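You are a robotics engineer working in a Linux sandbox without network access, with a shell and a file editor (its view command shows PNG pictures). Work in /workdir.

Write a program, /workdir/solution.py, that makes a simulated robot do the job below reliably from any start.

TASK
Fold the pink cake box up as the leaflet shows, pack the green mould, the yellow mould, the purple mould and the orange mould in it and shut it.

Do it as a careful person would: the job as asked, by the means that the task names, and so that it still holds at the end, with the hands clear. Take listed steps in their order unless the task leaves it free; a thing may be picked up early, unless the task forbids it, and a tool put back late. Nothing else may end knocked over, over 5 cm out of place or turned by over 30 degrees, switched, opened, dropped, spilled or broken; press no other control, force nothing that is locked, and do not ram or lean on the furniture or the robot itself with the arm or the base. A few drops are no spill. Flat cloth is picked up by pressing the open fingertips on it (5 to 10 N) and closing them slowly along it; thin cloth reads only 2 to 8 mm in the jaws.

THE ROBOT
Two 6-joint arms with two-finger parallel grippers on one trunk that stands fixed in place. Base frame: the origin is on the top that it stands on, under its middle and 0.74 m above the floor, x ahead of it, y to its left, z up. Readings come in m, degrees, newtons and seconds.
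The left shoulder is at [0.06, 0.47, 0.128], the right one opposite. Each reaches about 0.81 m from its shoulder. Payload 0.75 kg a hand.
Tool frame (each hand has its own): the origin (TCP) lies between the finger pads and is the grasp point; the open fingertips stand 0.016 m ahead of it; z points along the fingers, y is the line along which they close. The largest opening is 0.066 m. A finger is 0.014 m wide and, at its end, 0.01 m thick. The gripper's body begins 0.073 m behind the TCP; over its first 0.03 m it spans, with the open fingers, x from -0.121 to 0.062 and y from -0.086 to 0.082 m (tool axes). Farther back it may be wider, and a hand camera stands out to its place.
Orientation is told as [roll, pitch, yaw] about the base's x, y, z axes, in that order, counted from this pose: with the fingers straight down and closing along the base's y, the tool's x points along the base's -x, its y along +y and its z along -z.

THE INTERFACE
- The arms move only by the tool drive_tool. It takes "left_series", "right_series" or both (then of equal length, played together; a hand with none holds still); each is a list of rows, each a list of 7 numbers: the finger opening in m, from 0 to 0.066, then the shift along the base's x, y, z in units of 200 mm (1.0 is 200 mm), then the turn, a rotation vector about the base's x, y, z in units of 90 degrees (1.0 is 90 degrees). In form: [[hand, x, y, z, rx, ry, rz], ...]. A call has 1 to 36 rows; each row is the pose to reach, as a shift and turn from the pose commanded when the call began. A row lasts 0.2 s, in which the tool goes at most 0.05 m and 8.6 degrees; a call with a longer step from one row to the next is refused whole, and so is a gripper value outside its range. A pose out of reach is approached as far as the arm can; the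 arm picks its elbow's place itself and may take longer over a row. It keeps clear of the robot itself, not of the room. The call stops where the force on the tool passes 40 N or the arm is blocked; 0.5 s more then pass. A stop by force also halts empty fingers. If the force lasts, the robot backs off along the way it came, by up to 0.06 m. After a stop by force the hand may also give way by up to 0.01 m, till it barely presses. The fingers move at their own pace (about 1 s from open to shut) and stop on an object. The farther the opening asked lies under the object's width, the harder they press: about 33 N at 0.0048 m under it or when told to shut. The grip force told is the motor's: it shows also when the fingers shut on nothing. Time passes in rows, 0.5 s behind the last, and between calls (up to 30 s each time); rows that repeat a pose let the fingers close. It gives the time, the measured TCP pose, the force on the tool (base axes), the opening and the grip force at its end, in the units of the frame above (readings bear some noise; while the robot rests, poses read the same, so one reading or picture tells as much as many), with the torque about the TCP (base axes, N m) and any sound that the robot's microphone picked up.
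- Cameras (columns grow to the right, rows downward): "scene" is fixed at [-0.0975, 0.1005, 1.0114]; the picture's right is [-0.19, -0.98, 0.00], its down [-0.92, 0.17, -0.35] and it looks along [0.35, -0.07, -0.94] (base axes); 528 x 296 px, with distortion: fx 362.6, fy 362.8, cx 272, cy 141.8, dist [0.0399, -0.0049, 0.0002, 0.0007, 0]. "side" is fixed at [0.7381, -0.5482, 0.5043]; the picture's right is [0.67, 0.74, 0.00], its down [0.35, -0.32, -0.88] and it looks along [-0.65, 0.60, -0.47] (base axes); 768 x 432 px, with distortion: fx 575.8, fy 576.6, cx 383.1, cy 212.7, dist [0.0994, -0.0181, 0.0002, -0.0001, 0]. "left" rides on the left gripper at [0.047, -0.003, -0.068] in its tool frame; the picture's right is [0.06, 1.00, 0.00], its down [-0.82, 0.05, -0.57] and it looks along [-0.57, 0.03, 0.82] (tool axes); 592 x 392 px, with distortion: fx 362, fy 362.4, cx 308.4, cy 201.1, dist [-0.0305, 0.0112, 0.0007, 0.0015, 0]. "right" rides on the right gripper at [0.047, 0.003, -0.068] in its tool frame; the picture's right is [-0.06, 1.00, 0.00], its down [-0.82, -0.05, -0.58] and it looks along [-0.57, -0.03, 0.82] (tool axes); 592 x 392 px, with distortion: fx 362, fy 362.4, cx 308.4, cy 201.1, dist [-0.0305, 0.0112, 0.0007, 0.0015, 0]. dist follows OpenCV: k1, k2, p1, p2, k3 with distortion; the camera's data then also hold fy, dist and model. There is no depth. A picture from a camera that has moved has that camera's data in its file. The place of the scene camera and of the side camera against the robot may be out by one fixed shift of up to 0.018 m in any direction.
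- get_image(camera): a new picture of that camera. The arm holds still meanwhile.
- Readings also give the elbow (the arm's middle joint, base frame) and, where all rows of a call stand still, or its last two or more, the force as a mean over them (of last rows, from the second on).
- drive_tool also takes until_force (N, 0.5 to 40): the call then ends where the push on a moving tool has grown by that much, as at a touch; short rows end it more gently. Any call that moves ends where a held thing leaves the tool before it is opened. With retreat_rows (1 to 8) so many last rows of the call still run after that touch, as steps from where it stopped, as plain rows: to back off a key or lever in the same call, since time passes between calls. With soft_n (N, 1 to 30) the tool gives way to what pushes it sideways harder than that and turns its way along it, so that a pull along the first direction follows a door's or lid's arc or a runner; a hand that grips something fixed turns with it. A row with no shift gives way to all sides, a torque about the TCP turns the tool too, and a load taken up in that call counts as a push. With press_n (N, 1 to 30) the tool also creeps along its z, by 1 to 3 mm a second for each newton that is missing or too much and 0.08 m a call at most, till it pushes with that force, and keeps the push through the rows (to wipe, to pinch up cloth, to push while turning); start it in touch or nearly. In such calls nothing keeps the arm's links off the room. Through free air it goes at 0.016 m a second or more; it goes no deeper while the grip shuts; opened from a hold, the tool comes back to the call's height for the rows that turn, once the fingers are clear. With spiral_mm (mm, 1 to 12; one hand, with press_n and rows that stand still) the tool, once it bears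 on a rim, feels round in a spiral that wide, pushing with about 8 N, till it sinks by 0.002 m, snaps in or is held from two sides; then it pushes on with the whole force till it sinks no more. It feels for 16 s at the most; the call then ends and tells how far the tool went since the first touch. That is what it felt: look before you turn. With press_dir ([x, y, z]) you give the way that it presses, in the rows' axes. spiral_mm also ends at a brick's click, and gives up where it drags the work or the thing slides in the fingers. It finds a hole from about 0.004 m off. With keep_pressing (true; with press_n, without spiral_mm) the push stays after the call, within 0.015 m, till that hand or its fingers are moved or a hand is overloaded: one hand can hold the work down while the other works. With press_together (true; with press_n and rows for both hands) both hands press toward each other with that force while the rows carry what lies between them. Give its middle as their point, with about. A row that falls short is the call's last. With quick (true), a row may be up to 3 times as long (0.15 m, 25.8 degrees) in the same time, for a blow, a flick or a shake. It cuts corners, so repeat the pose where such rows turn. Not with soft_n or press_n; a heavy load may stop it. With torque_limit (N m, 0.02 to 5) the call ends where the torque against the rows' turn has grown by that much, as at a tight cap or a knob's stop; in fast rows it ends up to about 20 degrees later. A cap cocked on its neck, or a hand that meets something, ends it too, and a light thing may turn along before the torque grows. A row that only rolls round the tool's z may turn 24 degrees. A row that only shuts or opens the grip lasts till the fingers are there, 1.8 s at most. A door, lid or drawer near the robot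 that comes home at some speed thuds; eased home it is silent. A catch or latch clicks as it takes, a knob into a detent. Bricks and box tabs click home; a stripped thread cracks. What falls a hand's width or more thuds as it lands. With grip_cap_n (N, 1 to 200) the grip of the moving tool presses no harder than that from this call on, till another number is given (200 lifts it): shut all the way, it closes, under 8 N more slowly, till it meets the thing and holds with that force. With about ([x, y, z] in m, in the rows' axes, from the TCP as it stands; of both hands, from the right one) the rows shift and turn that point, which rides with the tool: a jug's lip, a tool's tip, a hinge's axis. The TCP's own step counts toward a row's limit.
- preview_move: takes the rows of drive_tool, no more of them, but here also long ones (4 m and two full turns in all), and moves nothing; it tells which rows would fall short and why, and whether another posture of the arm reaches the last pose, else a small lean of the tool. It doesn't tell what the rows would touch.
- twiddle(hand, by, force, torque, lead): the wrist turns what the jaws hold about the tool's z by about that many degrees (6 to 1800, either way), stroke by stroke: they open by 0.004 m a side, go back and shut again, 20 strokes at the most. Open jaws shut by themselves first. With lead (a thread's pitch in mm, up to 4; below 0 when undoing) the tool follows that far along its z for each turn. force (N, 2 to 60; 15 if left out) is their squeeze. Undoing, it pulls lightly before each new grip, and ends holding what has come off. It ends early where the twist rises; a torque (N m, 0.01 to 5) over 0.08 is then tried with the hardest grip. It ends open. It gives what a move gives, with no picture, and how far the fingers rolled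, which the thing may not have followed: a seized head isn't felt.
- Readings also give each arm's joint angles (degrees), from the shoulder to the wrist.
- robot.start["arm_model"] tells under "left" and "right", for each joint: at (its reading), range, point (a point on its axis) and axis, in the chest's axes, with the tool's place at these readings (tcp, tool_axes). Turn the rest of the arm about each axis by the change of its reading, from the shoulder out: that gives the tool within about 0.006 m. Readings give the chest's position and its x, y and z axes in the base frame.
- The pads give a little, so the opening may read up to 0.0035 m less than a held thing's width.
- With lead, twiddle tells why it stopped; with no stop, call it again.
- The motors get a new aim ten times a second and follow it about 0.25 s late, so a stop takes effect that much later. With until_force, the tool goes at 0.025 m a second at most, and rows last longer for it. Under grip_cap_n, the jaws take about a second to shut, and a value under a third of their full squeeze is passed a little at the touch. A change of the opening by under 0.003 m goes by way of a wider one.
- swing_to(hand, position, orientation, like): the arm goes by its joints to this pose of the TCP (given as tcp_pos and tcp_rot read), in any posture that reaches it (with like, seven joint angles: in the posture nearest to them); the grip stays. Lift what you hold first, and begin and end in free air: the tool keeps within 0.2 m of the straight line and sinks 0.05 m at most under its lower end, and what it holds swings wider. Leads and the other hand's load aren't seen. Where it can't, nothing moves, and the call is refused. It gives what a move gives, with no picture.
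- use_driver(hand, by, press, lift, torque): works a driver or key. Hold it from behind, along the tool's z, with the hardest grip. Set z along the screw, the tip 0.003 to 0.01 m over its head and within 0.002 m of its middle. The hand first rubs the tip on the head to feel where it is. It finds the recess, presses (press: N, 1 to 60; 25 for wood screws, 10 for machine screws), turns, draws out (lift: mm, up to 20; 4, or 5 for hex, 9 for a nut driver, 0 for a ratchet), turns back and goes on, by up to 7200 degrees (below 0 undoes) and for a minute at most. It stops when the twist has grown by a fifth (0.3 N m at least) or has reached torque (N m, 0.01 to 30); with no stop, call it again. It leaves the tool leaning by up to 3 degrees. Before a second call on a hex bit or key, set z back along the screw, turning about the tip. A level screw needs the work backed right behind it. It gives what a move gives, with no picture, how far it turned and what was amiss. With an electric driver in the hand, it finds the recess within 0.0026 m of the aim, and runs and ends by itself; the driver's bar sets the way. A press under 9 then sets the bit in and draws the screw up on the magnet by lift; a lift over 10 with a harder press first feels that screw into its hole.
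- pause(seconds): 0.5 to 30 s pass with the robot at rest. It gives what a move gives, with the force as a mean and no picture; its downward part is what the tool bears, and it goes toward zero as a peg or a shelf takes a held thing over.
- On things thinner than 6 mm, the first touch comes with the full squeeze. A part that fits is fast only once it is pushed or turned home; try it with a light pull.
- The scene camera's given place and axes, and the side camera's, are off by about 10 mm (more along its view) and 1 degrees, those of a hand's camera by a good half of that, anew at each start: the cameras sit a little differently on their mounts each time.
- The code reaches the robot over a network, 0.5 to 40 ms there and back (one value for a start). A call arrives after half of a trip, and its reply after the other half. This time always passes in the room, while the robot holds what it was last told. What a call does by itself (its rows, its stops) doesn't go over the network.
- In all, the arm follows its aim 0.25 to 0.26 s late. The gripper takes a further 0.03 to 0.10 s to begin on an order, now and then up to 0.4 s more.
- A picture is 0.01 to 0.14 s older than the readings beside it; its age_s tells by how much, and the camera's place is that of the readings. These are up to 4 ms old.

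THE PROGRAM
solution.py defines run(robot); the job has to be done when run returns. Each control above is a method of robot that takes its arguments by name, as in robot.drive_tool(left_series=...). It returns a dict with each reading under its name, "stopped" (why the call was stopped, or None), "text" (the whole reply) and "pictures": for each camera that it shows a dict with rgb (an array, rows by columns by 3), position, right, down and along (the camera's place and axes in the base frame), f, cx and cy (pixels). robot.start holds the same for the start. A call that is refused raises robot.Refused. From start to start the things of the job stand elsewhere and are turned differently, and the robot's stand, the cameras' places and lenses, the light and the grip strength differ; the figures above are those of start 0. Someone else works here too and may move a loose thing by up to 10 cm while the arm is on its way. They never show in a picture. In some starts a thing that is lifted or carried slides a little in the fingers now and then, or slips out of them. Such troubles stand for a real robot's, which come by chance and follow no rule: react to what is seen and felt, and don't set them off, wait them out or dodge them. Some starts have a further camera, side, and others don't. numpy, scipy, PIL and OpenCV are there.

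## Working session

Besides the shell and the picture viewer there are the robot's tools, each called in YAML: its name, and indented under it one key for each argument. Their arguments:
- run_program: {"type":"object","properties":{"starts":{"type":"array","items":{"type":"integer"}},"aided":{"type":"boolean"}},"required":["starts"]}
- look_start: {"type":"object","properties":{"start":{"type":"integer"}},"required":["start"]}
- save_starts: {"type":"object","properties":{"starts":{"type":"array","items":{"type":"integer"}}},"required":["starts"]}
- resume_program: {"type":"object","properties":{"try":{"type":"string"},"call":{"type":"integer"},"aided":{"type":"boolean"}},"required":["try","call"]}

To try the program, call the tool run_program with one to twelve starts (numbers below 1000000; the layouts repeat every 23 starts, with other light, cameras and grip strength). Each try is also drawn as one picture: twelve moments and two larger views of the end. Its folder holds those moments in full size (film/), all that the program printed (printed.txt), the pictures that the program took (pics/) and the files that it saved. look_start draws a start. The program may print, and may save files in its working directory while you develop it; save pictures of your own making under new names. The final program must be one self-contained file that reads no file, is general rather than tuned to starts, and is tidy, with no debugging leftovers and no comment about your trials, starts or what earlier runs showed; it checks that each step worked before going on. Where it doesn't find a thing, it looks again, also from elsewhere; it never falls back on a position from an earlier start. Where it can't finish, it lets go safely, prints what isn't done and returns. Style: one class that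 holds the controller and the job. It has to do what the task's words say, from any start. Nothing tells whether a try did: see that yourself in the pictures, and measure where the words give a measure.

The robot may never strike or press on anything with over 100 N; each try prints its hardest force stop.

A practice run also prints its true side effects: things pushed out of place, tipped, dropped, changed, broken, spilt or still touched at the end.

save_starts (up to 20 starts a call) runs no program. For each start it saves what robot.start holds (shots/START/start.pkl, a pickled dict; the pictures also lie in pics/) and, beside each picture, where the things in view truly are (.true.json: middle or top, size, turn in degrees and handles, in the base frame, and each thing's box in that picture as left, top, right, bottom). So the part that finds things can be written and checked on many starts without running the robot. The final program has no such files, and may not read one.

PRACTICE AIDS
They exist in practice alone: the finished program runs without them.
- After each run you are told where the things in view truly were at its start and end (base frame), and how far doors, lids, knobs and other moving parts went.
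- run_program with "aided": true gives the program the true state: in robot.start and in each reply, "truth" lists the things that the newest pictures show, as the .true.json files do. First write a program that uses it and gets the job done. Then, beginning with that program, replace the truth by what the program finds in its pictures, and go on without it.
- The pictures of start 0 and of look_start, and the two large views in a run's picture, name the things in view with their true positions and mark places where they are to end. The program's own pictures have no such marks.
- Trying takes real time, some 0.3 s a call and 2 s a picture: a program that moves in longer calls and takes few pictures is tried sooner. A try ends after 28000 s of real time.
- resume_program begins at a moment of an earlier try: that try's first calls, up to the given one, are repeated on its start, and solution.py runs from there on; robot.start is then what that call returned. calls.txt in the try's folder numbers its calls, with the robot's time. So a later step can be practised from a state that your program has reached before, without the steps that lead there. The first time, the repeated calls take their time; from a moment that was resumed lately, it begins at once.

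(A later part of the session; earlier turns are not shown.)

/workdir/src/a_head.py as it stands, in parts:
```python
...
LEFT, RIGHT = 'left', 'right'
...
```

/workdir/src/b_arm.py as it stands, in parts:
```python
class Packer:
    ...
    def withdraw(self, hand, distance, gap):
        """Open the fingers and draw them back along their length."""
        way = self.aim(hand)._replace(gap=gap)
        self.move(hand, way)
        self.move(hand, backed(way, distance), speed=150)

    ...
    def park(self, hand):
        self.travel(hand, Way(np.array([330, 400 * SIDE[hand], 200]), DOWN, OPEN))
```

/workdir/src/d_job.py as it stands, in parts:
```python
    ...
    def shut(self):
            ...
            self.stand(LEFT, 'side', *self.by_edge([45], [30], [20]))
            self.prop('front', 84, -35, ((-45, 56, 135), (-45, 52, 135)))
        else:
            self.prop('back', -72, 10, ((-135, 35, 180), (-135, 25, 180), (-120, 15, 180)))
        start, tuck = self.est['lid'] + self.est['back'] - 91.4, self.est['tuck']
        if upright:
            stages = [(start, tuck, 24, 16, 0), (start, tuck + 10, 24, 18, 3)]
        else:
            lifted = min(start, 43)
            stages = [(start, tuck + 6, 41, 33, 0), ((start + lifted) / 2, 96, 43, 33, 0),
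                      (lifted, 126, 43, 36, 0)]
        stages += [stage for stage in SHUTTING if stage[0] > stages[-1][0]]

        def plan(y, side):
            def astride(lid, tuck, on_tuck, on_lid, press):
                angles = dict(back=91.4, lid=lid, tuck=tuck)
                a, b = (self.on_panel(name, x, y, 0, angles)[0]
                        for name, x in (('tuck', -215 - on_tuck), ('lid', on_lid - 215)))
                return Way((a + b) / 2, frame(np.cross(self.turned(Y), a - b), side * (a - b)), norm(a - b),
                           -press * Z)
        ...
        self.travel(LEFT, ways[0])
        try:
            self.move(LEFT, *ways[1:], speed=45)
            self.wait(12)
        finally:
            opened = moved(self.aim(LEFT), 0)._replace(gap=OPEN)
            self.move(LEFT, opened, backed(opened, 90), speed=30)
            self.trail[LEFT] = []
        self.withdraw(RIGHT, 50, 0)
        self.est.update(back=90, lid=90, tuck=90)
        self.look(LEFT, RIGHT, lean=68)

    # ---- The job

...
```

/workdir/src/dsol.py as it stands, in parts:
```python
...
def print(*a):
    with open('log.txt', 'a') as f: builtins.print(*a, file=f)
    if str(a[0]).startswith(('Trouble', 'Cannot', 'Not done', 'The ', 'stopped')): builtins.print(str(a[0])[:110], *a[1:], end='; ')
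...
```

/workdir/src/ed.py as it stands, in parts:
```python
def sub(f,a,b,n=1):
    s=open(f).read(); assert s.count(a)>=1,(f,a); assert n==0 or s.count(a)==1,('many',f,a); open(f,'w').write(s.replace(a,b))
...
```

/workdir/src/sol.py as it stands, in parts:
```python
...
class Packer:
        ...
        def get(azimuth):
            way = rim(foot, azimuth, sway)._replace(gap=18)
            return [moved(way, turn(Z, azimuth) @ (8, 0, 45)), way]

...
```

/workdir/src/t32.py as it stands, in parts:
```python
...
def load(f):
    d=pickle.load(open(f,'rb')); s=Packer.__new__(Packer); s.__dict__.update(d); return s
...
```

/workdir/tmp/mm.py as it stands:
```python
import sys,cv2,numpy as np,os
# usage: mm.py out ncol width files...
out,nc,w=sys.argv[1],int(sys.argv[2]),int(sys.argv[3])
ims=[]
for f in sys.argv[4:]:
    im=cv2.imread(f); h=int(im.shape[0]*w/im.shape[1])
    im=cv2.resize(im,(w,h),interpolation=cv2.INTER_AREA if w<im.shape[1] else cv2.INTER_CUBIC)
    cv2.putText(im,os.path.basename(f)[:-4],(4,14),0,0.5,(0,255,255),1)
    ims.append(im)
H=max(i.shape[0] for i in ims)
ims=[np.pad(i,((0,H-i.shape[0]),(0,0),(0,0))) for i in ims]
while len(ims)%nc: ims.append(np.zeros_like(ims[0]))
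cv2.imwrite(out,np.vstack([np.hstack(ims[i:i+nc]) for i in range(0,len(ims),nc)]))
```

```bash
cd /workdir/src; cat a_head.py; cat c_see.py
```

```text
"""Fold a cake box from its flat blank, pack four moulds in it and shut it.

Lengths are in mm, angles in degrees and forces in N. The box frame has its origin under the middle
of the base, x toward the front wall and z up; '+' and '-' name the sides toward +y and -y.
"""
import re
from collections import Counter, defaultdict, namedtuple
from functools import partial
from itertools import pairwise, product, starmap
from types import SimpleNamespace

import cv2
import numpy as np
from scipy.ndimage import map_coordinates
from scipy.spatial.transform import Rotation

X, Y, Z = np.eye(3)
LEFT, RIGHT = 'left', 'right'
SIDE = {LEFT: 1, RIGHT: -1}
HAND = {1: LEFT, -1: RIGHT}
OTHER = {LEFT: RIGHT, RIGHT: LEFT}
SIGN = {1: '+', -1: '-'}
DOWN = np.diag([-1., 1., -1.])
TIP = 16                    # from the TCP to the fingertips
OPEN = 66
JOINTS = [0, 1, 3, 4, 5, 6]
STIFFNESS = np.radians([110, 265, 227, 40, 40, 15])         # N m per degree
FRICTION = np.array([.28, .35, .35, .2, .22, .3])           # degrees by which a joint trails
# The moulds' colours: hue, its tolerance and the least saturation.
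COLOURS = {'green': (133, 24, .3), 'yellow': (50, 13, .5), 'purple': (272, 24, .3), 'orange': (22, 13, .5)}
POSE = ('x', 'y', 'yaw')
# The stages of shutting: the angles of lid and tuck flap, how far from their crease the fingers lie on
# the flap and on the lid, and the downward force. The flap stays bent in until it has passed the front
# wall, but never so far that it loses the spring by which it holds the lid down.
SHUTTING = ((11, 97, 27, 24, 5), (22, 114, 29, 31, 5), (32, 127, 33, 35, 5), (44, 126, 40, 42, 4),
            (56, 129, 43, 43, 4), (66, 121, 33, 40, 3), (73, 110, 23, 38, 3), (79, 100, 12, 38, 3))

# A way point of the fingertips: place, tool axes, opening and the force to exert.
Way = namedtuple('Way', 'tip axes gap push', defaults=(0, np.zeros(3)))
Panel = namedtuple('Panel', 'parent hinge out outline')
# A step of the job: its aim, the panels that it turns, how to tell that it is done, and how to do it.
Step = namedtuple('Step', 'aim panels done do')


def sin(a):
    return np.sin(np.radians(a))


def cos(a):
    return np.cos(np.radians(a))


def norm(v):
    return np.linalg.norm(v, axis=-1)


def unit(v):
    return v / (norm(v)[..., None] + 1e-12)


def spin(vector):
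    return cv2.Rodrigues(np.radians(vector, dtype=float))[0]


def turn(axis, angle):
    return spin(np.multiply(axis, angle))


def between(a, b):
    """The rotation vector that takes the axes a to the axes b."""
    return np.degrees(Rotation.from_matrix(b @ a.T).as_rotvec())


def frame(z, y):
    z = unit(np.asarray(z, float))
    y = unit(y - z * np.dot(y, z))
    return np.c_[np.cross(y, z), y, z]


def tilt(azimuth, lean, roll=0):
    """Tool axes with the fingers down and the hand leaning toward an azimuth."""
    return turn(Z, azimuth + 180) @ turn(Y, -lean) @ DOWN @ turn(Z, roll)


def span(start, end, step):
    return np.linspace(start, end, 2 + int(abs(end - start) / step))[1:]


def line(a, b, count):
    return np.linspace(np.asarray(a, float), b, count)


def moved(way, shift):
    return Way(way.tip + shift, way.axes, way.gap)


def backed(way, distance):
    return moved(way, -distance * way.axes[:, 2])


def pressing(way, force):
    return way._replace(push=-force * Z)


def swung(way, pivot, axis, angle):
    """Way points that carry a grip round an axis."""
    turns = [turn(axis, a) for a in span(0, angle, 10)]
    return [Way(pivot + t @ (way.tip - pivot), t @ way.axes) for t in turns]


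def radial(r, angle):
    """Out, up and pitch of jaws that lie along a wall at this angle, r from its crease."""
    return r * cos(angle), 1.5 + r * sin(angle), angle - 90


def rectangle(x0, x1, y0, y1):
    return [(x0, y0), (x1, y0), (x1, y1), (x0, y1)]


def blank():
    """The panels of the flat blank, parents first. All are convex and 3 mm thick."""
    tuck = [(-215, 93), (-247, 93), (-256, 90.5), (-262.5, 84), (-265, 75)]
    ear = np.array([(57.7, 105), (108.3, 105), (107, 130), (93, 154), (61.5, 154), (57.7, 150.5)])
    wing = [(-113, 97), (-113.7, 104), (-117, 112), (-123, 119.5), (-136, 130), (-157, 143),
            (-191, 143), (-209, 97)]
    inner = [(-51.5, 171.1), (51.5, 171.1), (49, 226.5), (-49, 226.5)]
    rows = [('base', None, 0 * X, X, rectangle(-54.1, 54.1, -108.2, 108.2)),
            ('front', 'base', 54.1 * X, X, rectangle(54.1, 110.5, -105, 105)),
            ('back', 'base', -54.1 * X, -X, rectangle(-110.5, -54.1, -105, 105)),
            ('lid', 'back', -110.5 * X, -X, rectangle(-215, -110.5, -97, 97)),
            ('tuck', 'lid', -215 * X, -X, tuck + [(x, -y) for x, y in tuck[::-1]])]
    for k, s in SIGN.items():
        rows += [(name + s, parent, k * y * Y, k * Y, np.multiply(outline, (1, k)))
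                 for name, parent, y, outline in (
                     ('front ear', 'front', 105, ear),
                     ('back ear', 'back', 105, ear * (-1, 1)),
                     ('wing', 'lid', 97, wing),
                     ('outer', 'base', 108.2, rectangle(-55.6, 55.6, 108.2, 164.3)),
                     ('top', 'outer' + s, 164.3, rectangle(-51.5, 51.5, 164.3, 171.1)),
                     ('inner', 'top' + s, 171.1, inner))]
    return {name: Panel(parent, hinge + 1.5 * Z, out, np.c_[outline, np.zeros(len(outline))])
            for name, parent, hinge, out, outline in rows}


def slab(name):
    """A panel's bounding planes (normals, offsets, which are pink) and points along its edges."""
    corners = PANELS[name].outline
    creases = [p for n, p in PANELS.items() if p.parent and name in (n, p.parent)]
    planes, marks = [(Z, 3, True), (-Z, 0, True)], []
    for a, b in zip(corners, np.roll(corners, -1, 0)):
        out = unit(np.cross(b - a, Z))
        out *= np.sign(out @ (a - corners.mean(0)))
        folds = any(abs(((a + b) / 2 - p.hinge) @ p.out) < .5 for p in creases)
        planes.append((out, out @ a + folds, folds))
        for u, z in product(np.arange(2.5, norm(b - a) - 2, 5), (0, 3)):
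            p = a + u * unit(b - a) + folds * out + z * Z
            notch, tab = p[0] > 100 and abs(p[1]) < 12, abs(p[1]) > 220 and 16 < abs(p[0]) < 41
            if not (notch or tab):
                marks.append((p, p + unit(b - a)))
    normals, offsets, pink = map(np.array, zip(*planes))
    return SimpleNamespace(normals=normals, offsets=offsets, pink=pink,
                           marks=np.reshape(marks, (-1, 2, 3)))


def side_wall(k):
    return [name + SIGN[k] for name in ('outer', 'top', 'inner')]


def hand_blocks(gap):
    """Blocks that enclose the gripper, about its fingertips: six of the body, then the fingers."""
    blocks = [(-36, 36, -45, 45, -122, -89), (-22, 22, -86, 86, -122, -89),
              (36, 62, -13, 13, -102, -74), (-121, -70, -23, 23, -150, -92),
              (-70, -20, -15, 15, -160, -135), (-30, 30, -33, 33, -245, -122)]
    for near, far, x, y in ((0, 14, 8, 10), (14, 28, 13, 10.5), (28, 44, 19, 15), (44, 62, 26, 21),
                            (62, 89, 30, 25)):
        blocks += [(-x, x, gap / 2, gap / 2 + y, -far, -near),
                   (-x, x, -gap / 2 - y, -gap / 2, -far, -near)]
    return np.reshape(blocks, (-1, 3, 2)).astype(float)


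def hand_surface():
    """Points on the shut gripper, each with the number of its block."""
    return np.array([(*p, i) for i, block in enumerate(hand_blocks(0))
                     for p in product(*[np.linspace(a, b, 2 + int((b - a) / 18)) for a, b in block])
                     if (np.array(p)[:, None] == block).any()])


def hand_points(tip, axes, gap, skip=0):
    """Points on the gripper, without the first `skip` blocks of each finger."""
    block = SURFACE[:, 3]
    points = SURFACE[:, :3] + np.outer((block >= 6) * (.5 - block % 2), gap * Y)
    return tip + points[(block < 6) | (block >= 6 + 2 * skip)] @ axes.T


def to_hand(points, tip, axes, gap):
    local, blocks = ((points - tip) @ axes)[:, None], hand_blocks(gap)
    beyond = np.maximum(blocks[..., 0] - local, local - blocks[..., 1])
    return (norm(np.maximum(beyond, 0)) + np.minimum(beyond.max(2), 0)).min()


def to_segment(points, a, b):
    share = np.clip((points - a) @ (b - a) / ((b - a) @ (b - a)), 0, 1)
    return norm(points - a - np.outer(share, b - a)).min()


def to_disc(points, foot, radius, height):
    beyond = np.c_[norm(points[:, :2] - foot[:2]) - radius, points[:, 2] - height]
    return norm(beyond.clip(0)).min()


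def to_panel(points, name, axes, origin):
    beyond = (points - origin) @ (axes @ SLABS[name].normals.T) - SLABS[name].offsets
    return np.hypot(beyond[:, :2].max(1).clip(0), beyond[:, 2:].max(1).clip(0)).min()


def meets_pink(eye, rays, placed):
    """For each ray from the eye, whether the first card that it meets is a pink face."""
    depth, pink = np.full(len(rays), np.inf), np.zeros(len(rays), bool)
    for name, (axes, origin) in placed.items():
        normals = SLABS[name].normals @ axes.T
        slope = rays @ normals.T + 1e-12
        reach = (SLABS[name].offsets - normals @ (eye - origin)) / slope
        entries = np.where(slope < 0, reach, 0)
        entry = entries.max(1)
        hit = (entry < np.where(slope > 0, reach, np.inf).min(1)) & (entry < depth) & (entry > 0)
        depth[hit], pink[hit] = entry[hit], SLABS[name].pink[entries[hit].argmax(1)]
    return pink


PANELS = blank()
FOLDS = list(PANELS)[1:]
SLABS = {name: slab(name) for name in PANELS}
MARKS = np.concatenate([s.marks for s in SLABS.values()])
OWNERS = np.concatenate([np.full(len(s.marks), i) for i, s in enumerate(SLABS.values())])
SURFACE = hand_surface()
SHUT_FINGERS = np.array([(x * np.interp(d, [10, 28, 44, 62], [7, 13, 19, 26]),
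                          y * np.interp(d, [26, 44, 62], [10, 15, 21]), -d)
                         for d, x, y in product(range(0, 63, 2), (-1, 0, 1), (-1, 0, 1)) if x or y])
POLE = np.array([[0, 0, 0], [0, 0, 50], [-30, 0, 500]], float)


    # ---- The box's model

    def pose(self):
        return [self.est[key] for key in POSE]

    def placed(self, angles=()):
        """Axes and origin that take each panel from the flat blank to the base frame."""
        est, angles = self.est, dict(angles)
        places = {'base': (turn(Z, est['yaw']), np.array([est['x'], est['y'], 0]))}
        for name, panel in PANELS.items():
            if panel.parent:
                fold = turn((panel.out[1], -panel.out[0], 0), angles.get(name, est[name]))
                axes, origin = places[panel.parent]
                places[name] = axes @ fold, origin + axes @ (panel.hinge - fold @ panel.hinge)
        return places

    def on_panel(self, name, x, y, z, angles=()):
        """Where a point of the flat blank is now, and the axes of its panel."""
        axes, origin = self.placed(angles)[name]
        return origin + axes @ (x, y, z), axes

    def on_box(self, x, y, z):
        return self.on_panel('base', x, y, z)[0]

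    def in_box(self, point):
        axes, origin = self.placed()['base']
        return (point - origin) @ axes

    def turned(self, axes):
        """Axes or a direction given in the box frame, in the base frame."""
        return turn(Z, self.est['yaw']) @ axes

    # ---- Vision

    def develop(self, camera, picture):
        """An undistorted picture with its redness and a vote on each pixel: pink, not or unknown."""
        lens = np.array([[picture['f'], 0, picture['cx']], [0, picture['fy'], picture['cy']], [0, 0, 1]])
        rgb = picture['rgb'].astype(np.float32)
        rgb, inside = (cv2.undistort(image, lens, np.asarray(picture['dist']))
                       for image in (rgb, np.ones(rgb.shape[:2], np.float32)))
        red, green, blue = cv2.GaussianBlur(rgb, (0, 0), .6).transpose(2, 0, 1)
        pinkness = (.65 * red + .35 * blue - green) / ((red + green + blue) / 3 + 20)
        glaring = red > 248
        vote = np.where(glaring, ((pinkness - .01) / .02).clip(0, 1), ((pinkness - .08) / .04).clip(-1, 1))
        vote[blue < .6 * green] = -1
        axes = np.c_[picture['right'], picture['down'], picture['along']]
        self.pictures += 1
        view = SimpleNamespace(
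            camera=camera, name=self.pictures, lens=lens, rgb=rgb, redness=red - green, vote=vote,
            lines=np.clip(cv2.morphologyEx(pinkness, cv2.MORPH_BLACKHAT, np.ones((9, 9))) / .06 - .3, 0, 1),
            place=1000 * np.asarray(picture['position']), axes=Rotation.from_matrix(axes).as_matrix(),
            joints=self.read_joints(camera) if camera in SIDE else None)
        view.hidden = (inside < .99) | self.own_body(view)
        view.vote[view.hidden] = 0
        return view

    def own_body(self, view):
        """The pixels that the robot itself covers."""
        mask = np.zeros(view.vote.shape, np.uint8)
        balls = [(p, 22) for p in line(*POLE[::2], 30)] + [(20 * Z, 48)]
        for h in SIDE:
            if h == view.camera:
                dark, patch = (view.rgb.max(2) < 75).astype(np.uint8), np.ones((11, 11))
                mask |= cv2.dilate(cv2.morphologyEx(dark, cv2.MORPH_OPEN, patch), patch)
            else:
                tip, axes, joints, _ = self.chain(h, self.true_joints(h))
                balls += [(p, 14) for p in hand_points(tip, axes, self.opening(h))]
                balls += [(p, 48) for a, b in (joints[1:3], joints[2:4]) for p in line(a, b, 14)]
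        centres, radii = map(np.array, zip(*balls))
        place, axes = self.camera(view)
        for pixel, radius, depth in zip(self.project(view, centres), radii, (centres - place) @ axes[:, 2]):
            if depth > 2 * radius:
                cv2.circle(mask, tuple(map(int, pixel)), int(view.lens[0, 0] * radius / depth + 1), 1, -1)
        return mask > 0

    def photograph(self, camera):
        return self.develop(camera, self.robot.get_image(camera=camera)['pictures'][camera])

    def camera(self, view):
        """Where the camera truly was: its place and axes, with the estimated errors taken out."""
        place, axes = view.place, view.axes
        if view.camera in SIDE:
            read = self.tool(view.camera, view.joints, true=False)
            true = self.tool(view.camera, view.joints + self.vector(view.camera + ' joints'))
            change = true[1] @ read[1].T
            place, axes = true[0] + change @ (place - read[0]), change @ axes
        error = self.vector(view.camera) + self.vector(view.name)
        return place + axes @ error[3:], axes @ spin(error[:3])

    def project(self, view, points):
        place, axes = self.camera(view)
        local = (points - place) @ axes @ view.lens.T
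        return local[..., :2] / np.maximum(local[..., 2:], 20)

    def rays(self, view, pixels):
        place, axes = self.camera(view)
        return place, np.c_[pixels, np.ones(len(pixels))] @ np.linalg.inv(view.lens).T @ axes.T

    def outline(self, view, placed):
        """The pixels that the box would cover."""
        corners = [origin + (PANELS[name].outline + 1.5 * Z) @ axes.T
                   for name, (axes, origin) in placed.items()]
        pixels = (16 * self.project(view, np.concatenate(corners))).astype(np.int32)
        mask = np.zeros(view.vote.shape, np.uint8)
        for polygon in np.split(pixels, np.cumsum([len(c) for c in corners])[:-1]):
            cv2.fillConvexPoly(mask, polygon, 1, shift=4)
        return mask > 0

    def overlap(self, views):
        """The pink area that the box explains less the other area that it covers, in cm²."""
        placed = self.placed()
        return sum(view.vote[self.outline(view, placed)].sum()
                   * (norm(view.place - placed['base'][1]) / view.lens[0, 0] / 10) ** 2 for view in views)

    def search(self, views, spreads, rounds=4):
        """Coarse fit: change one estimate at a time, in ever smaller steps, while the overlap grows."""
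        start = {key: self.est[key] for key in spreads}

        def score():
            strain = sum(((self.est[key] - start[key]) / spreads[key]) ** 2 for key in spreads)
            return self.overlap(views) - strain / 2

        best = score()
        for size in .5 ** np.arange(rounds):
            for _ in range(6):
                before = best
                for key, way in product(spreads, (size, -size)):
                    self.est[key] += way * spreads[key]
                    value = score()
                    if value > best:
                        best = value
                    else:
                        self.est[key] -= way * spreads[key]
                if best == before:
                    break
        return best

    def trace(self, views, name):
        """Find a flap's angle also where it stands before pink: there its cut edges show as thin lines."""
        expected, scores = self.est[name], []
        for angle in np.arange(-45, 125, 2.5):
            self.est[name] = angle
            placed, score = self.placed(), self.overlap(views) - abs(angle - expected) / 40
            points = self.marks(OWNERS == list(PANELS).index(name))[:, 0].reshape(-1, 2, 3).mean(1)
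            for view in views:
                pixels = self.project(view, points)
                cut = ~meets_pink(*self.rays(view, pixels), placed)
                score += .6 * map_coordinates(view.lines * ~view.hidden, pixels[cut].T[::-1], order=1).sum()
            scores.append((score, angle))
        self.est[name] = max(scores)[1]

    def marks(self, chosen):
        """Pairs of points along the panels' edges, in the base frame."""
        axes, origins = map(np.array, zip(*self.placed().values()))
        owners = OWNERS[chosen]
        return origins[owners, None] + np.einsum('nij,nkj->nki', axes[owners], MARKS[chosen])

    def match(self, view, reach):
        """Where the picture shows the edges at which the model's pink ends, within `reach` pixels."""
        placed, chosen = self.placed(), np.arange(len(MARKS))
        pixels, ahead = self.project(view, self.marks(chosen)).transpose(1, 0, 2)
        normals = unit((ahead - pixels) @ [[0, -1], [1, 0]])
        chosen = chosen[((pixels > 0) & (pixels < view.vote.shape[::-1])).all(1)]

        def pink(offset):
            return meets_pink(*self.rays(view, pixels[chosen] + offset * normals[chosen]), placed)

        normals[chosen[pink(.05)]] *= -1
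        for offset in (-.05, .05, -2.5, .9):
            chosen = chosen[pink(offset) == (offset < 0)]
        pixels, normals, steps = pixels[chosen], normals[chosen], np.arange(-reach - 1, reach + 1.1, .5)
        across = (pixels[:, None] + normals[:, None] * steps[:, None]).transpose(2, 0, 1)[::-1]
        redness = map_coordinates(np.where(view.hidden, np.nan, view.redness), across, order=1, cval=np.nan)
        fall, steps = np.nan_to_num(redness[:, :-4] - redness[:, 4:]), steps[2:-2]
        peak = (fall * np.exp(-(steps / reach) ** 2 / 2)).argmax(1).clip(1, len(steps) - 2)
        before, most, after = (fall[np.arange(len(peak)), peak + i] for i in (-1, 0, 1))
        offset = steps[peak] + (before - after) / np.minimum(before - 2 * most + after, -1e-6) / 4
        good = (most > 10) & (np.minimum(before, after) > 0) & (abs(offset - steps[peak]) < 1)
        view.expected = np.isfinite(redness[:, len(steps) // 2 + 2]).sum()
        view.edges = chosen[good], (pixels + offset[:, None] * normals)[good], normals[good]

    def misfit(self, view):
        """By how many pixels the model's edges miss the matched ones."""
        chosen, found, normals = view.edges
        return ((self.project(view, self.marks(chosen)[:, 0]) - found) * normals).sum(1)

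    def adjust(self, views, priors, scale):
        """One robust Gauss-Newton step on the matched edges; `priors` holds means and spreads."""
        keys = list(priors)
        means, spreads = np.array([priors[key] for key in keys], float).T
        normal = np.diag(spreads ** -2)
        slope = (np.array([self.est[key] for key in keys]) - means) / spreads ** 2
        for view in views:
            misfit = self.misfit(view)
            jacobian = np.zeros((len(keys), len(misfit)))
            for i, key in enumerate(keys):
                if isinstance(key, str) or key[0] == view.name or view.camera in str(key[0]):
                    self.est[key] += .01
                    jacobian[i] = (self.misfit(view) - misfit) / .01
                    self.est[key] -= .01
            weighted = jacobian / (1 + (misfit / scale) ** 2)
            normal, slope = normal + weighted @ jacobian.T, slope + weighted @ misfit
        for key, step in zip(keys, np.linalg.solve(normal, slope)):
            self.est[key] -= step

    def refine(self, views, priors, reaches=(12, 8, 5, 3, 3)):
        """Fine fit on the edges, which are sought within ever fewer pixels."""
        for reach in reaches:
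            for view in views:
                self.match(view, reach if view.camera in SIDE else max(2, reach // 2))
            for _ in range(2):
                self.adjust(views, priors, reach / 4)

    def support(self, view):
        """The share of the edges that the picture should show which lie where the model has them."""
        return (abs(self.misfit(view)) < 1.5).sum() / max(view.expected, 30)

    def wobble(self, owner, angle, shift):
        """Priors for the six errors of a camera or of a single view."""
        return {(owner, i): (0, spread) for i, spread in enumerate([angle] * 3 + [shift] * 3)}

    def priors(self, spreads):
        """Priors that keep some estimates near their present values."""
        return {key: (self.est[key], spread) for key, spread in spreads.items()}

    def viewpoint(self, hand, target, azimuth, lean, distance, roll):
        """The way point from which the hand's camera sees a target between the open fingers."""
        place, axes = self.mount[hand]
        toward = -tilt(azimuth, lean)[:, 2]
        camera = frame(-toward, turn(Z, roll) @ X) @ turn(X, -6)
        axes = camera @ axes.T
        return Way(target + distance * toward - axes @ place, axes, OPEN)

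    def view_from(self, hand, way):
        self.travel(hand, way, rest=2)
        return self.photograph(hand)

    def seek(self, view):
        """Look for the box, folded as far as it is, anywhere on the table."""
        rows, columns = np.nonzero(view.vote > .5)
        eye, rays = self.rays(view, np.c_[columns, rows])
        points = eye - rays * eye[2] / rays[:, 2:]
        points = points[(points[:, 0] > -60) & (points[:, 0] < 500) & (abs(points[:, 1]) < 450)]
        if len(points) < 500:
            return False
        results = []
        for yaw in range(-180, 180, 30):
            x, y, _ = np.median(points, 0) + turn(Z, yaw) @ X * 55 * cos(self.est['back'])
            self.est.update(x=x, y=y, yaw=yaw)
            results.append((self.search([view], dict(x=30, y=30, yaw=12)), self.pose()))
        self.est.update(zip(POSE, max(results)[1]))
        return True

    def find_blank(self, view):
        """Locate the flat blank in one view, and tell whether its edges fit."""
        if not self.seek(view):
            return False
        self.refine([view], self.priors(dict(x=10, y=10, yaw=3)) | self.wobble(view.name, 1, 10))
        return self.support(view) > .5

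    def survey(self, hand, count=9):
        """Pictures of the flat blank from postures that differ as much as they can."""
        target, around = self.on_box(-25, 40 * SIDE[hand], 0), range(0, 360, 45)
        weights, postures, chosen, views = (3, 2, 2, 1.5, 1.5, .8), [], [], []
        for azimuth, (lean, distance), roll in product(around, ((15, 330), (42, 270)), around):
            way = self.viewpoint(hand, target, azimuth, lean, distance, roll)
            q = self.solve(hand, way)
            if self.margin(hand, q) > 14 and abs(q[3]) < 110 and self.clearance(hand, q, OPEN) > 50:
                postures.append((q * weights, way))
        last = self.joints[hand] * weights
        for _ in range(min(count, len(postures))):
            taken = [q for q, _ in chosen] or [last]
            chosen.append(max(postures, key=lambda posture: norm(posture[0] - taken).min()))
        while chosen:
            last, way = chosen.pop(np.argmin([abs(q - last).max() for q, _ in chosen]))
            views.append(self.view_from(hand, way))
        self.park(hand)
        return views

    def calibrate(self, scene, views):
        """Fit the errors of the joints and cameras together with the blank's pose."""
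        for view in [scene] + views:
            self.search([view], {(view.name, i): 4 if i < 3 else 15 for i in range(6)}, 5)
            self.refine([view], self.wobble(view.name, 5, 30))
        views = [view for view in views if self.support(view) > .5]
        if min(sum(view.camera == h for view in views) for h in SIDE) < 5:
            return False
        priors = self.priors(dict(x=20, y=20, yaw=3))
        priors |= self.wobble('scene', 1, 10) | self.wobble(scene.name, .002, .02)
        for h in SIDE:
            priors |= self.wobble(h, .6, 5) | self.wobble(h + ' foot', .4, 3)
            priors |= {(h + ' joints', i): (0, spread) for i, spread in enumerate((2, 1, 1, 2.5, 2, 2))}
        for view in views:
            priors |= self.wobble(view.name, .2, .7)
        for scale in (3, 3, 2):
            self.adjust([scene] + views, priors, scale)
        self.refine([scene] + views, priors, (3,))
        return True

    def find_edge(self, views):
        """The table's front edge: the x at which the colour changes all along y."""
        xs, ys = self.est['x'] + np.arange(-20, 330), np.arange(-450, 450, 5)
        grid, found = np.stack(np.broadcast_arrays(xs[:, None], ys, 0), -1), []
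        for view in views:
            pixels = self.project(view, grid).astype(np.float32)
            colour = np.where((view.hidden | (view.vote > 0))[..., None], np.nan, view.rgb)
            colour = cv2.remap(colour / (colour.sum(2, keepdims=True) + 30), pixels, None, cv2.INTER_LINEAR,
                               borderValue=(np.nan,) * 3)
            change = colour[6:] - colour[:-6]
            seen = np.isfinite(change[..., 0]).sum(1)
            strength = norm(np.nansum(change, 1)) / (seen + 20)
            x = xs[strength.argmax() + 3]
            if strength.max() > .015:
                found.append((view.place[0] < x, x))
        behind = [x for sees_top, x in found if sees_top]
        return np.median(behind if len(behind) > 2 else [x for _, x in found] or [np.inf])

    def sight(self, view, colour):
        """The ray to the middle of a mould's patch, or None if the view has no whole one."""
        hue, saturation, value = cv2.cvtColor(view.rgb / 255, cv2.COLOR_RGB2HSV).transpose(2, 0, 1)
        middle, width, vivid = COLOURS[colour]
        tinted = abs(hue - middle) < width
        mask = (tinted & (saturation > vivid) & (value > .12)).astype(np.uint8)
        best = .5, None
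        for contour in cv2.findContours(cv2.morphologyEx(mask, cv2.MORPH_CLOSE, np.ones((3, 3))),
                                        cv2.RETR_EXTERNAL, cv2.CHAIN_APPROX_NONE)[0]:
            hull = cv2.convexHull(contour)
            area, x, y = map(cv2.moments(hull).get, ('m00', 'm10', 'm01'))
            if area > 30 and tinted[cv2.fillConvexPoly(0 * mask, hull, 1) > 0].mean() > .65:
                eye, (ray,) = self.rays(view, [[x / area, y / area]])
                depth = (25 - eye[2]) / ray[2]
                size = np.sqrt(area / np.pi) * depth / view.lens[0, 0] / 21
                if -150 < (eye + depth * ray)[0] < self.edge + 10 and abs(size - 1) < best[0]:
                    best = abs(size - 1), (eye, unit(ray))
        return best[1]

    def note_moulds(self, view):
        """Update the moulds that a view shows; one that seems not to have moved keeps its place."""
        for colour in COLOURS:
            sight = self.sight(view, colour)
            if sight:
                foot = sight[0] + sight[1] * (25 - sight[0][2]) / sight[1][2] - 17 * Z
                if norm(foot - self.moulds.get(colour, np.inf)) > 12:
                    self.moulds[colour] = foot
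```

```bash
cd /workdir/runs/079_start246; grep -n "lid_shut" log.txt; awk '/lid_shut #377/,/lid_shut #481/' log.txt | cut -c1-420; ls s*.png | tr '\n' ' '
```

```text
76:lid_shut #377
80:lid_shut #432
95:lid_shut #481
110:lid_shut #523
lid_shut #377
  look33 0.95 t974 (267 24 -0) err[ 0.3 -0.5  0.6] lid=-3 be+=79[90] i+=100[95] be-=82[90] i-=99[92]
  SHUT 0/68 x267y-1 e0,-1 | 1/77 x267y-1 e1,-1 | 12/97 x267y-1 e-1,-1 | 21/117 x269y-1 e-0,1 | 31/121 x270y-1 e3,4 | 47/127 x267y-1 e3,2 | 56/90 x266y-1 e-1,1 | 65/75 x267y-1 e-1,1 | 69/70 x266y-2 e-0,5 | 74/60 x263y-3 e-1,6 | 81/51 x256y-5 e-9,2 | 86/34 x255y-6 e-9,4
  look34 0.88 t1042 (268 26 -7) err[-0.5  1.5  1. ] back=93 lid=52 tuck=54 i+=100[95] i-=99[92]
lid_shut #432
    STOP #457 stopped in row 2 (left hand): the held thing left the tool; the commanded pose is now the  [array([-8., 12., -1.]), array([ 1.,  2., -2.])]
  SHUT 54/58 x268y-8 e0,1 | 55/78 x265y-6 e5,2 | 57/99 x264y-5 e8,2 | 60/99 x263y-4 e8,-2 | 61/100 x262y-4 e10,4 | 62/97 x262y-4 e5,11 | 71/81 x263y-5 e4,5 | 80/61 x263y-5 e3,0 | 83/50 x265y-5 e-3,0 | 85/31 x265y-5 e-3,4
  look35 0.34 t1107 (332 -37 11) err[3.2 4.2 1.2] back=88[91] tuck=39[46] i+=100[95] i-=99[92]
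  look36 0.48 t1107 (331 -36 11) err[2.3 4.9 0.9] front=67[84] tuck=45 be+=85 i+=100[95] fe-=91 i-=99[92]
  look37 0.38 t1107 (331 -36 11) err[2.1 4.5 0.8] front=96[84] lid=46[53] i+=100[95] fe-=87 i-=99[92]
  look38 0.33 t1107 (332 -37 11) err[3.  4.1 1.1] front=87[84] lid=47[53] be+=80 i+=100[95] i-=99[92]
  look39 0.34 t1107 (332 -37 11) err[3.  4.2 1. ] lid=47[53] i+=100[95] i-=99[92]
  look40 0.36 t1107 (332 -37 11) err[2.9 4.3 0.9] lid=47[53] i+=100[95] i-=99[92]
  look41 0.34 t1107 (332 -37 11) err[3.  4.1 1.1] lid=47[53] i+=100[95] i-=99[92]
  look42 0.38 t1107 (332 -37 11) err[2.9 4.  0.9] lid=46[53] i+=100[95] i-=99[92]
  look43 0.39 t1107 (331 -37 11) err[2.4 4.  0.9] lid=50[53] i+=100[95] i-=99[92]
  look44 0.35 t1107 (332 -37 11) err[2.8 4.3 1. ] lid=47[53] tuck=41[46] i+=100[95] i-=99[92]
  look45 0.36 t1107 (332 -37 11) err[3.2 4.1 0.9] lid=47[53] i+=100[95] i-=99[92]
  look46 0.95 t1142 (331 -38 11) err[2.  3.4 1.1] lid=53 tuck=46 i-=99[92]
lid_shut #481
s389.png s390.png s392.png s393.png s395.png s396.png s398.png s399.png s401.png s402.png s404.png s405.png s407.png s408.png s410.png s411.png s413.png s414.png s416.png s417.png s419.png s420.png s422.png s423.png s437.png s438.png s440.png s441.png s443.png s444.png s446.png s447.png s449.png s450.png s452.png s453.png s455.png s456.png s460.png s461.png s463.png s464.png s466.png s467.png s486.png s487.png s489.png s490.png s492.png s493.png s495.png s496.png s498.png s499.png s501.png s502.png s504.png s505.png s507.png s508.png s510.png s511.png s513.png s514.png s528.png s529.png s531.png s532.png s534.png s535.png s537.png s538.png s540.png s541.png s543.png s544.png s546.png s547.png s549.png s550.png s552.png s553.png s555.png s556.png 
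```

```bash
cd /workdir/runs/079_start246; python3 /workdir/tmp/mm.py /workdir/tmp/m1.png 4 480 s437.png s440.png s443.png s446.png s449.png s452.png s455.png s460.png s463.png s466.png s486.png s489.png; sed -n 466,482p calls.txt; ls pics | tail -20; ls film
```

```text
466 1078.0 s get_image
467 1078.1 s get_image
468 1090.7 s pause
469 1094.7 s drive_tool
470 1095.4 s drive_tool
471 1096.3 s drive_tool
472 1102.2 s drive_tool
473 1102.2 s get_image
474 1107.0 s drive_tool
475 1107.0 s get_image
476 1107.2 s get_image
477 1139.1 s drive_tool
478 1139.1 s get_image
479 1141.7 s drive_tool
480 1141.7 s get_image
481 1141.8 s get_image
482 1149.8 s drive_tool
583_right.json
583_right.png
585_side.json
585_side.png
586_right.json
586_right.png
588_side.json
588_side.png
589_right.json
589_right.png
591_side.json
591_side.png
592_right.json
592_right.png
599_left.json
599_left.png
601_right.json
601_right.png
602_scene.json
602_scene.png
00_0s.png
01_75s.png
02_178s.png
03_312s.png
04_519s.png
05_639s.png
06_712s.png
07_819s.png
08_974s.png
09_1102s.png
10_1193s.png
11_1288s.png
```

View /workdir/tmp/m1.png

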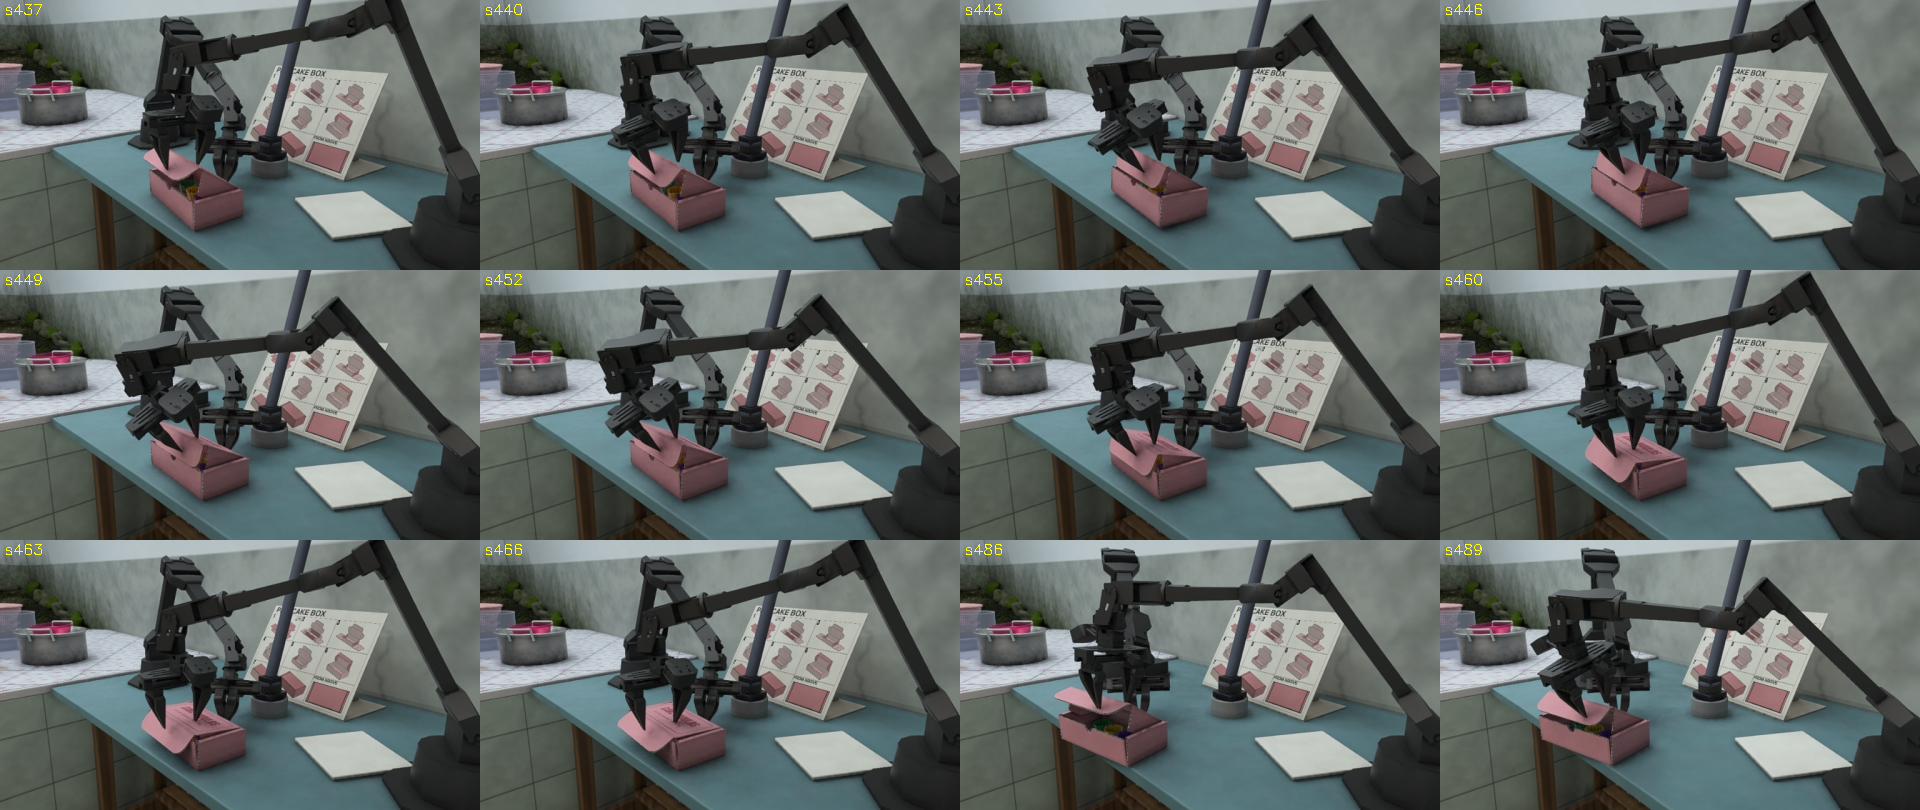

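```bash
cd /workdir/runs/079_start246; ls pics/*.png | awk -F/ '{print $2}' | sed -n '1,400p' | tr '\n' ' ' | tail -c 1500; python3 - <<'E'
import pickle
d=pickle.load(open('look35.pkl','rb'))
import cv2
for i,(c,p,r) in enumerate(d['pics']):
    cv2.imwrite(f'/workdir/tmp/l35_{i}_{c}.png',p['rgb'][...,::-1]); print(c, r.get('time'), r.get('right_tcp_pos'), r.get('left_tcp_pos'))
E
python3 /workdir/tmp/mm.py /workdir/tmp/m1.png 3 600 s466.png s467.png film/09_1102s.png /workdir/tmp/l35_*.png
```

```text
_left.png 374_scene.png 382_left.png 383_scene.png 390_left.png 391_scene.png 402_right.png 403_scene.png 410_right.png 411_scene.png 417_left.png 418_scene.png 423_side.png 424_right.png 426_side.png 427_right.png 429_side.png 430_right.png 432_side.png 433_right.png 435_side.png 436_right.png 438_side.png 439_right.png 441_side.png 442_right.png 444_side.png 445_right.png 447_side.png 448_right.png 450_side.png 451_right.png 453_side.png 454_right.png 456_side.png 457_right.png 464_left.png 466_right.png 467_scene.png 472_side.png 473_right.png 475_side.png 476_right.png 478_side.png 479_right.png 481_side.png 482_right.png 484_side.png 485_right.png 487_side.png 488_right.png 490_side.png 491_right.png 495_side.png 496_right.png 498_side.png 499_right.png 501_side.png 502_right.png 509_left.png 511_right.png 512_scene.png 514_left.png 516_right.png 517_scene.png 522_side.png 523_right.png 525_side.png 526_right.png 528_side.png 529_right.png 531_side.png 532_right.png 534_side.png 535_right.png 537_side.png 538_right.png 540_side.png 541_right.png 543_side.png 544_right.png 546_side.png 547_right.png 549_side.png 550_right.png 556_left.png 558_right.png 559_scene.png 564_side.png 565_right.png 567_side.png 568_right.png 570_side.png 571_right.png 573_side.png 574_right.png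 576_side.png 577_right.png 579_side.png 580_right.png 582_side.png 583_right.png 585_side.png 586_right.png 588_side.png 589_right.png 591_side.png 592_right.png 599_left.png 601_right.png 602_scene.png left 1102.2 [0.1766, 0.0155, 0.0755] [0.4044, 0.2083, 0.1698]
right 1107.0 [0.4013, -0.1617, 0.1681] [0.4041, 0.2086, 0.1702]
scene 1107.0 [0.4013, -0.1617, 0.1681] [0.4041, 0.2086, 0.1702]
```

View /workdir/tmp/m1.png

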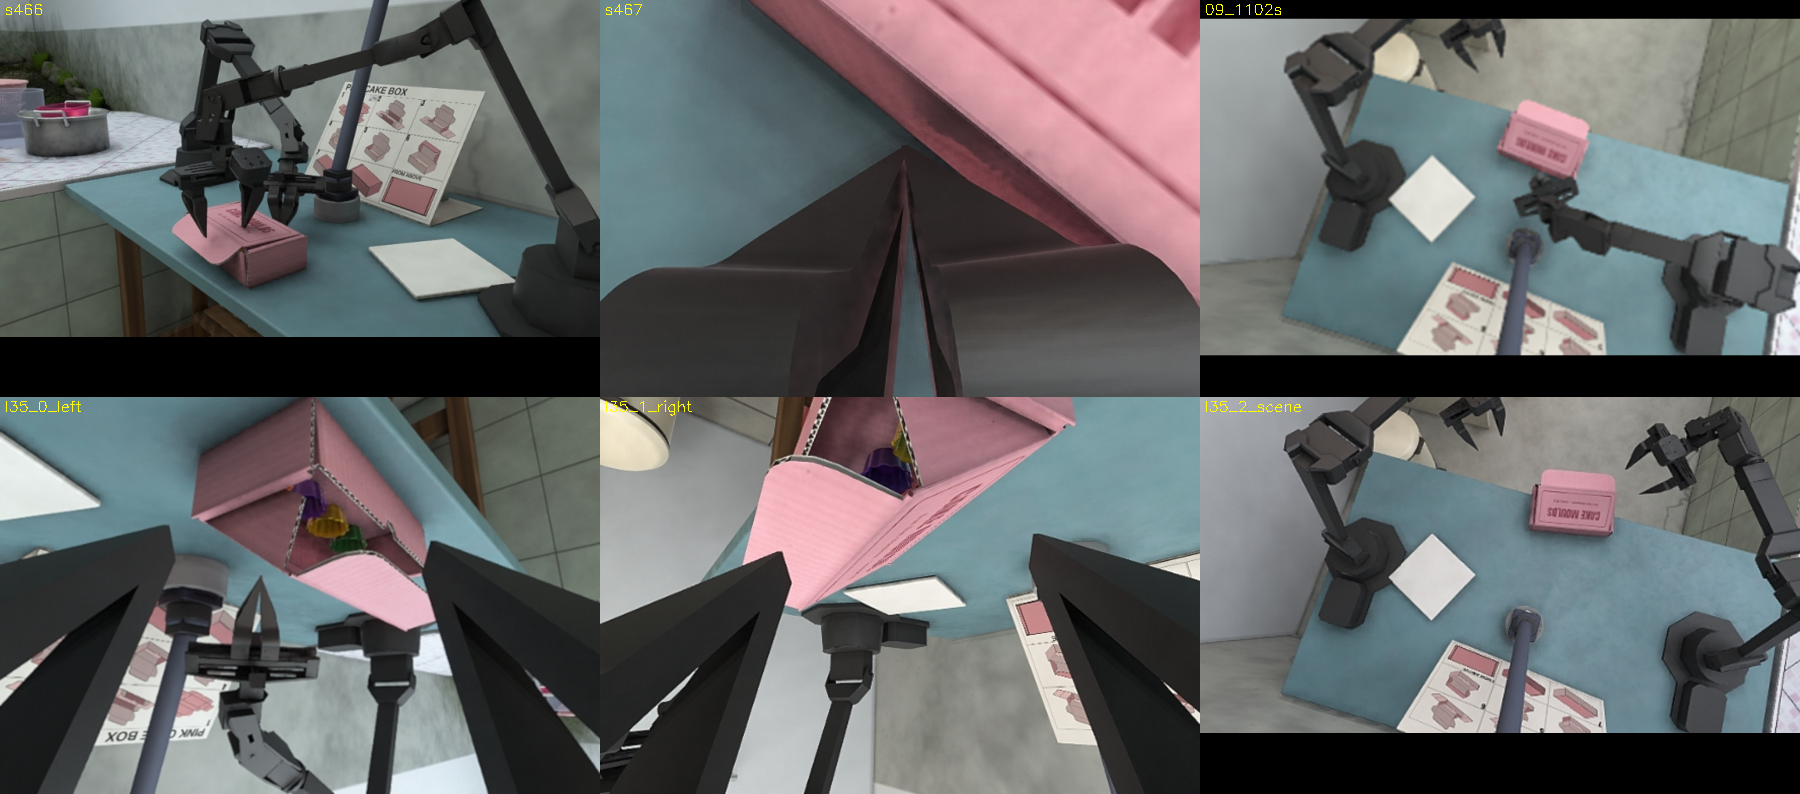

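```bash
cd /workdir/runs; for s in 230 242; do grep -E "SHUT|lid_shut|tight" 079_start$s/log.txt | tail -6 | cut -c1-420; done; cat /workdir/src/t33.py /workdir/src/t34.py /workdir/src/ed.py
```

```text
    tight fold_tuck left (20, -1) margin 20@1 room 11@13
    tight grab_side left (1, 32, 14) margin 25@0 room 9@1
lid_shut #379
  SHUT -1/69 x269y-1 e-2,-0 | 0/79 x269y-1 e-1,-1 | 9/101 x270y-1 e-3,-2 | 19/119 x270y-1 e-2,-1 | 30/130 x271y-2 e-1,1 | 43/126 x269y-1 e1,2 | 52/95 x270y-1 e-2,1 | 63/88 x270y-2 e-3,1 | 70/83 x271y-2 e1,3 | 74/84 x270y-3 e0,6 | 79/57 x260y-5 e-8,3 | 86/36 x257y-7 e-8,3
lid_shut #436
  SHUT 53/62 x268y-9 e1,1 | 55/80 x264y-7 e3,1 | 55/104 x263y-7 e6,1 | 56/104 x262y-6 e7,-2 | 67/105 x261y-5 e9,-5 | 72/101 x262y-6 e5,-4 | 76/100 x263y-6 e2,-2 | 81/97 x263y-6 e2,-1 | 87/93 x266y-6 e-3,-5 | 91/88 x266y-6 e-4,-3
lid_shut #386
    tight shut left (50, 1) margin 39@0 room 4@0
  SHUT -1/70 x195y-1 e-2,-0 | -1/78 x195y-1 e-2,-0 | 12/95 x195y-1 e-2,1 | 19/112 x195y-1 e-1,1 | 31/124 x195y-1 e2,2 | 48/129 x193y-1 e2,2 | 55/90 x191y-1 e-3,1 | 67/77 x192y-1 e-2,-1 | 71/76 x193y-1 e0,2 | 75/70 x192y-3 e0,5 | 81/46 x184y-5 e-7,2 | 86/28 x182y-5 e-7,3
lid_shut #447
    tight prop right (-120, 15, 180) margin 35@1 room 10@1
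  SHUT 54/55 x190y-7 e-0,1 | 55/83 x190y-7 e5,1 | 53/111 x189y-6 e10,2 | 54/108 x188y-5 e10,-2 | 67/107 x186y-4 e10,-4 | 72/102 x185y-4 e5,-3 | 76/100 x185y-4 e1,-1 | 81/97 x185y-4 e1,-1 | 86/93 x185y-4 e-4,-3 | 91/88 x186y-4 e-3,-2
import sys; sys.argv=sys.argv[:1]+['-v']
exec(open('dry.py').read().split('import builtins\nfor n')[0])
import builtins,glob
dsol.print=builtins.print
for n in (56,12,9,61,67,2):
    d=pickle.load(open(sorted(glob.glob(f'/workdir/runs/077_start{n}/at_lid_shut_*.pkl'))[0],'rb'))
    rb=Robot(n%23); s=Dry(Spy(rb)); s.no=n%23
    for k in('edge','moulds','board','holder','grip','joints','gap','push'): setattr(s,k,d[k])
    s.est.update({k:d['est'][k] for k in (*POSE,*FOLDS)}); s.seen=dict(s.est); print('==',n,round(s.edge)); t=rb.t
    s.shut(); s.release(); print(round(rb.t-t))
import sys; sys.argv=sys.argv[:1]+['-v']
exec(open('dry.py').read().split('import builtins\nfor n')[0])
import builtins,glob
dsol.print=builtins.print
for n,lid in ((56,53),(12,53),(9,60),(61,30),(67,72),(2,12)):
    d=pickle.load(open(sorted(glob.glob(f'/workdir/runs/077_start{n}/at_lid_shut_*.pkl'))[0],'rb'))
    rb=Robot(n%23); s=Dry(Spy(rb)); s.no=n%23
    for k in('edge','moulds','board','holder','grip','joints','gap','push'): setattr(s,k,d[k])
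    s.est.update({k:d['est'][k] for k in (*POSE,*FOLDS)}); s.est.update(lid=lid,tuck=58); s.seen=dict(s.est); print('==',n,round(s.edge)); t=rb.t
    s.shut(); s.release(); print(round(rb.t-t))
def sub(f,a,b,n=1):
    s=open(f).read(); assert s.count(a)>=1,(f,a); assert n==0 or s.count(a)==1,('many',f,a); open(f,'w').write(s.replace(a,b))
def meth(f,name,text):
    import re
    s=open(f).read(); m=re.search(r'^    (@staticmethod\n    )?def '+name+r'\(',s,re.M); e=re.search(r'^(    (def |@|# ----)|def |\ndef )',s[m.end():],re.M)
    open(f,'w').write(s[:m.start()]+(text.strip('\n')+'\n\n' if text else '')+(s[m.end()+e.start():] if e else ''))
A,B,C,D='a_head.py','b_arm.py','c_see.py','d_job.py'
```

```bash
cd /workdir/src; mkdir -p /workdir/tmp/bak079; cp a_head.py b_arm.py c_see.py d_job.py /workdir/tmp/bak079/; python3 - <<'E'
from ed import *
sub(D,"""        self.withdraw(RIGHT, 50, 0)
        self.est.update(back=90, lid=90, tuck=90)
""","""        self.withdraw(RIGHT, 50, 0)
        self.est.update(lid=48, tuck=50)        # where they would spring to, if the flap is not in
        self.park(RIGHT)
        self.est.update(back=90, lid=90, tuck=90)
""")
sub(D,"""            lifted = min(start, 43)
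            stages = [(start, tuck + 6, 41, 33, 0), ((start + lifted) / 2, 96, 43, 33, 0),
                      (lifted, 126, 43, 36, 0)]
""","""            stages = [(start, tuck + 6, 42, 33, 0), (start - 2, 96, 45, 33, 0), (start - 4, 130, 46, 40, 0)]
""")
E
sh mk.sh "def run(robot): globals().update(VERBOSE=True, TRACESHUT=True); go(robot, steps=1)"; export OMP_NUM_THREADS=1; timeout 500 python3 t34.py 2>&1 | cut -c1-200; sed -n 430,434p /workdir/runs/079_start246/calls.txt
```

```text
    tight prop right (-120, 15, 180) margin 17@1 room 12@0
    tight prop right (-135, 25, 180) margin 34@1 room 11@1
430 1042.5 s drive_tool
431 1042.6 s get_image
432 1042.7 s get_image
433 1051.9 s drive_tool
434 1053.3 s drive_tool
```

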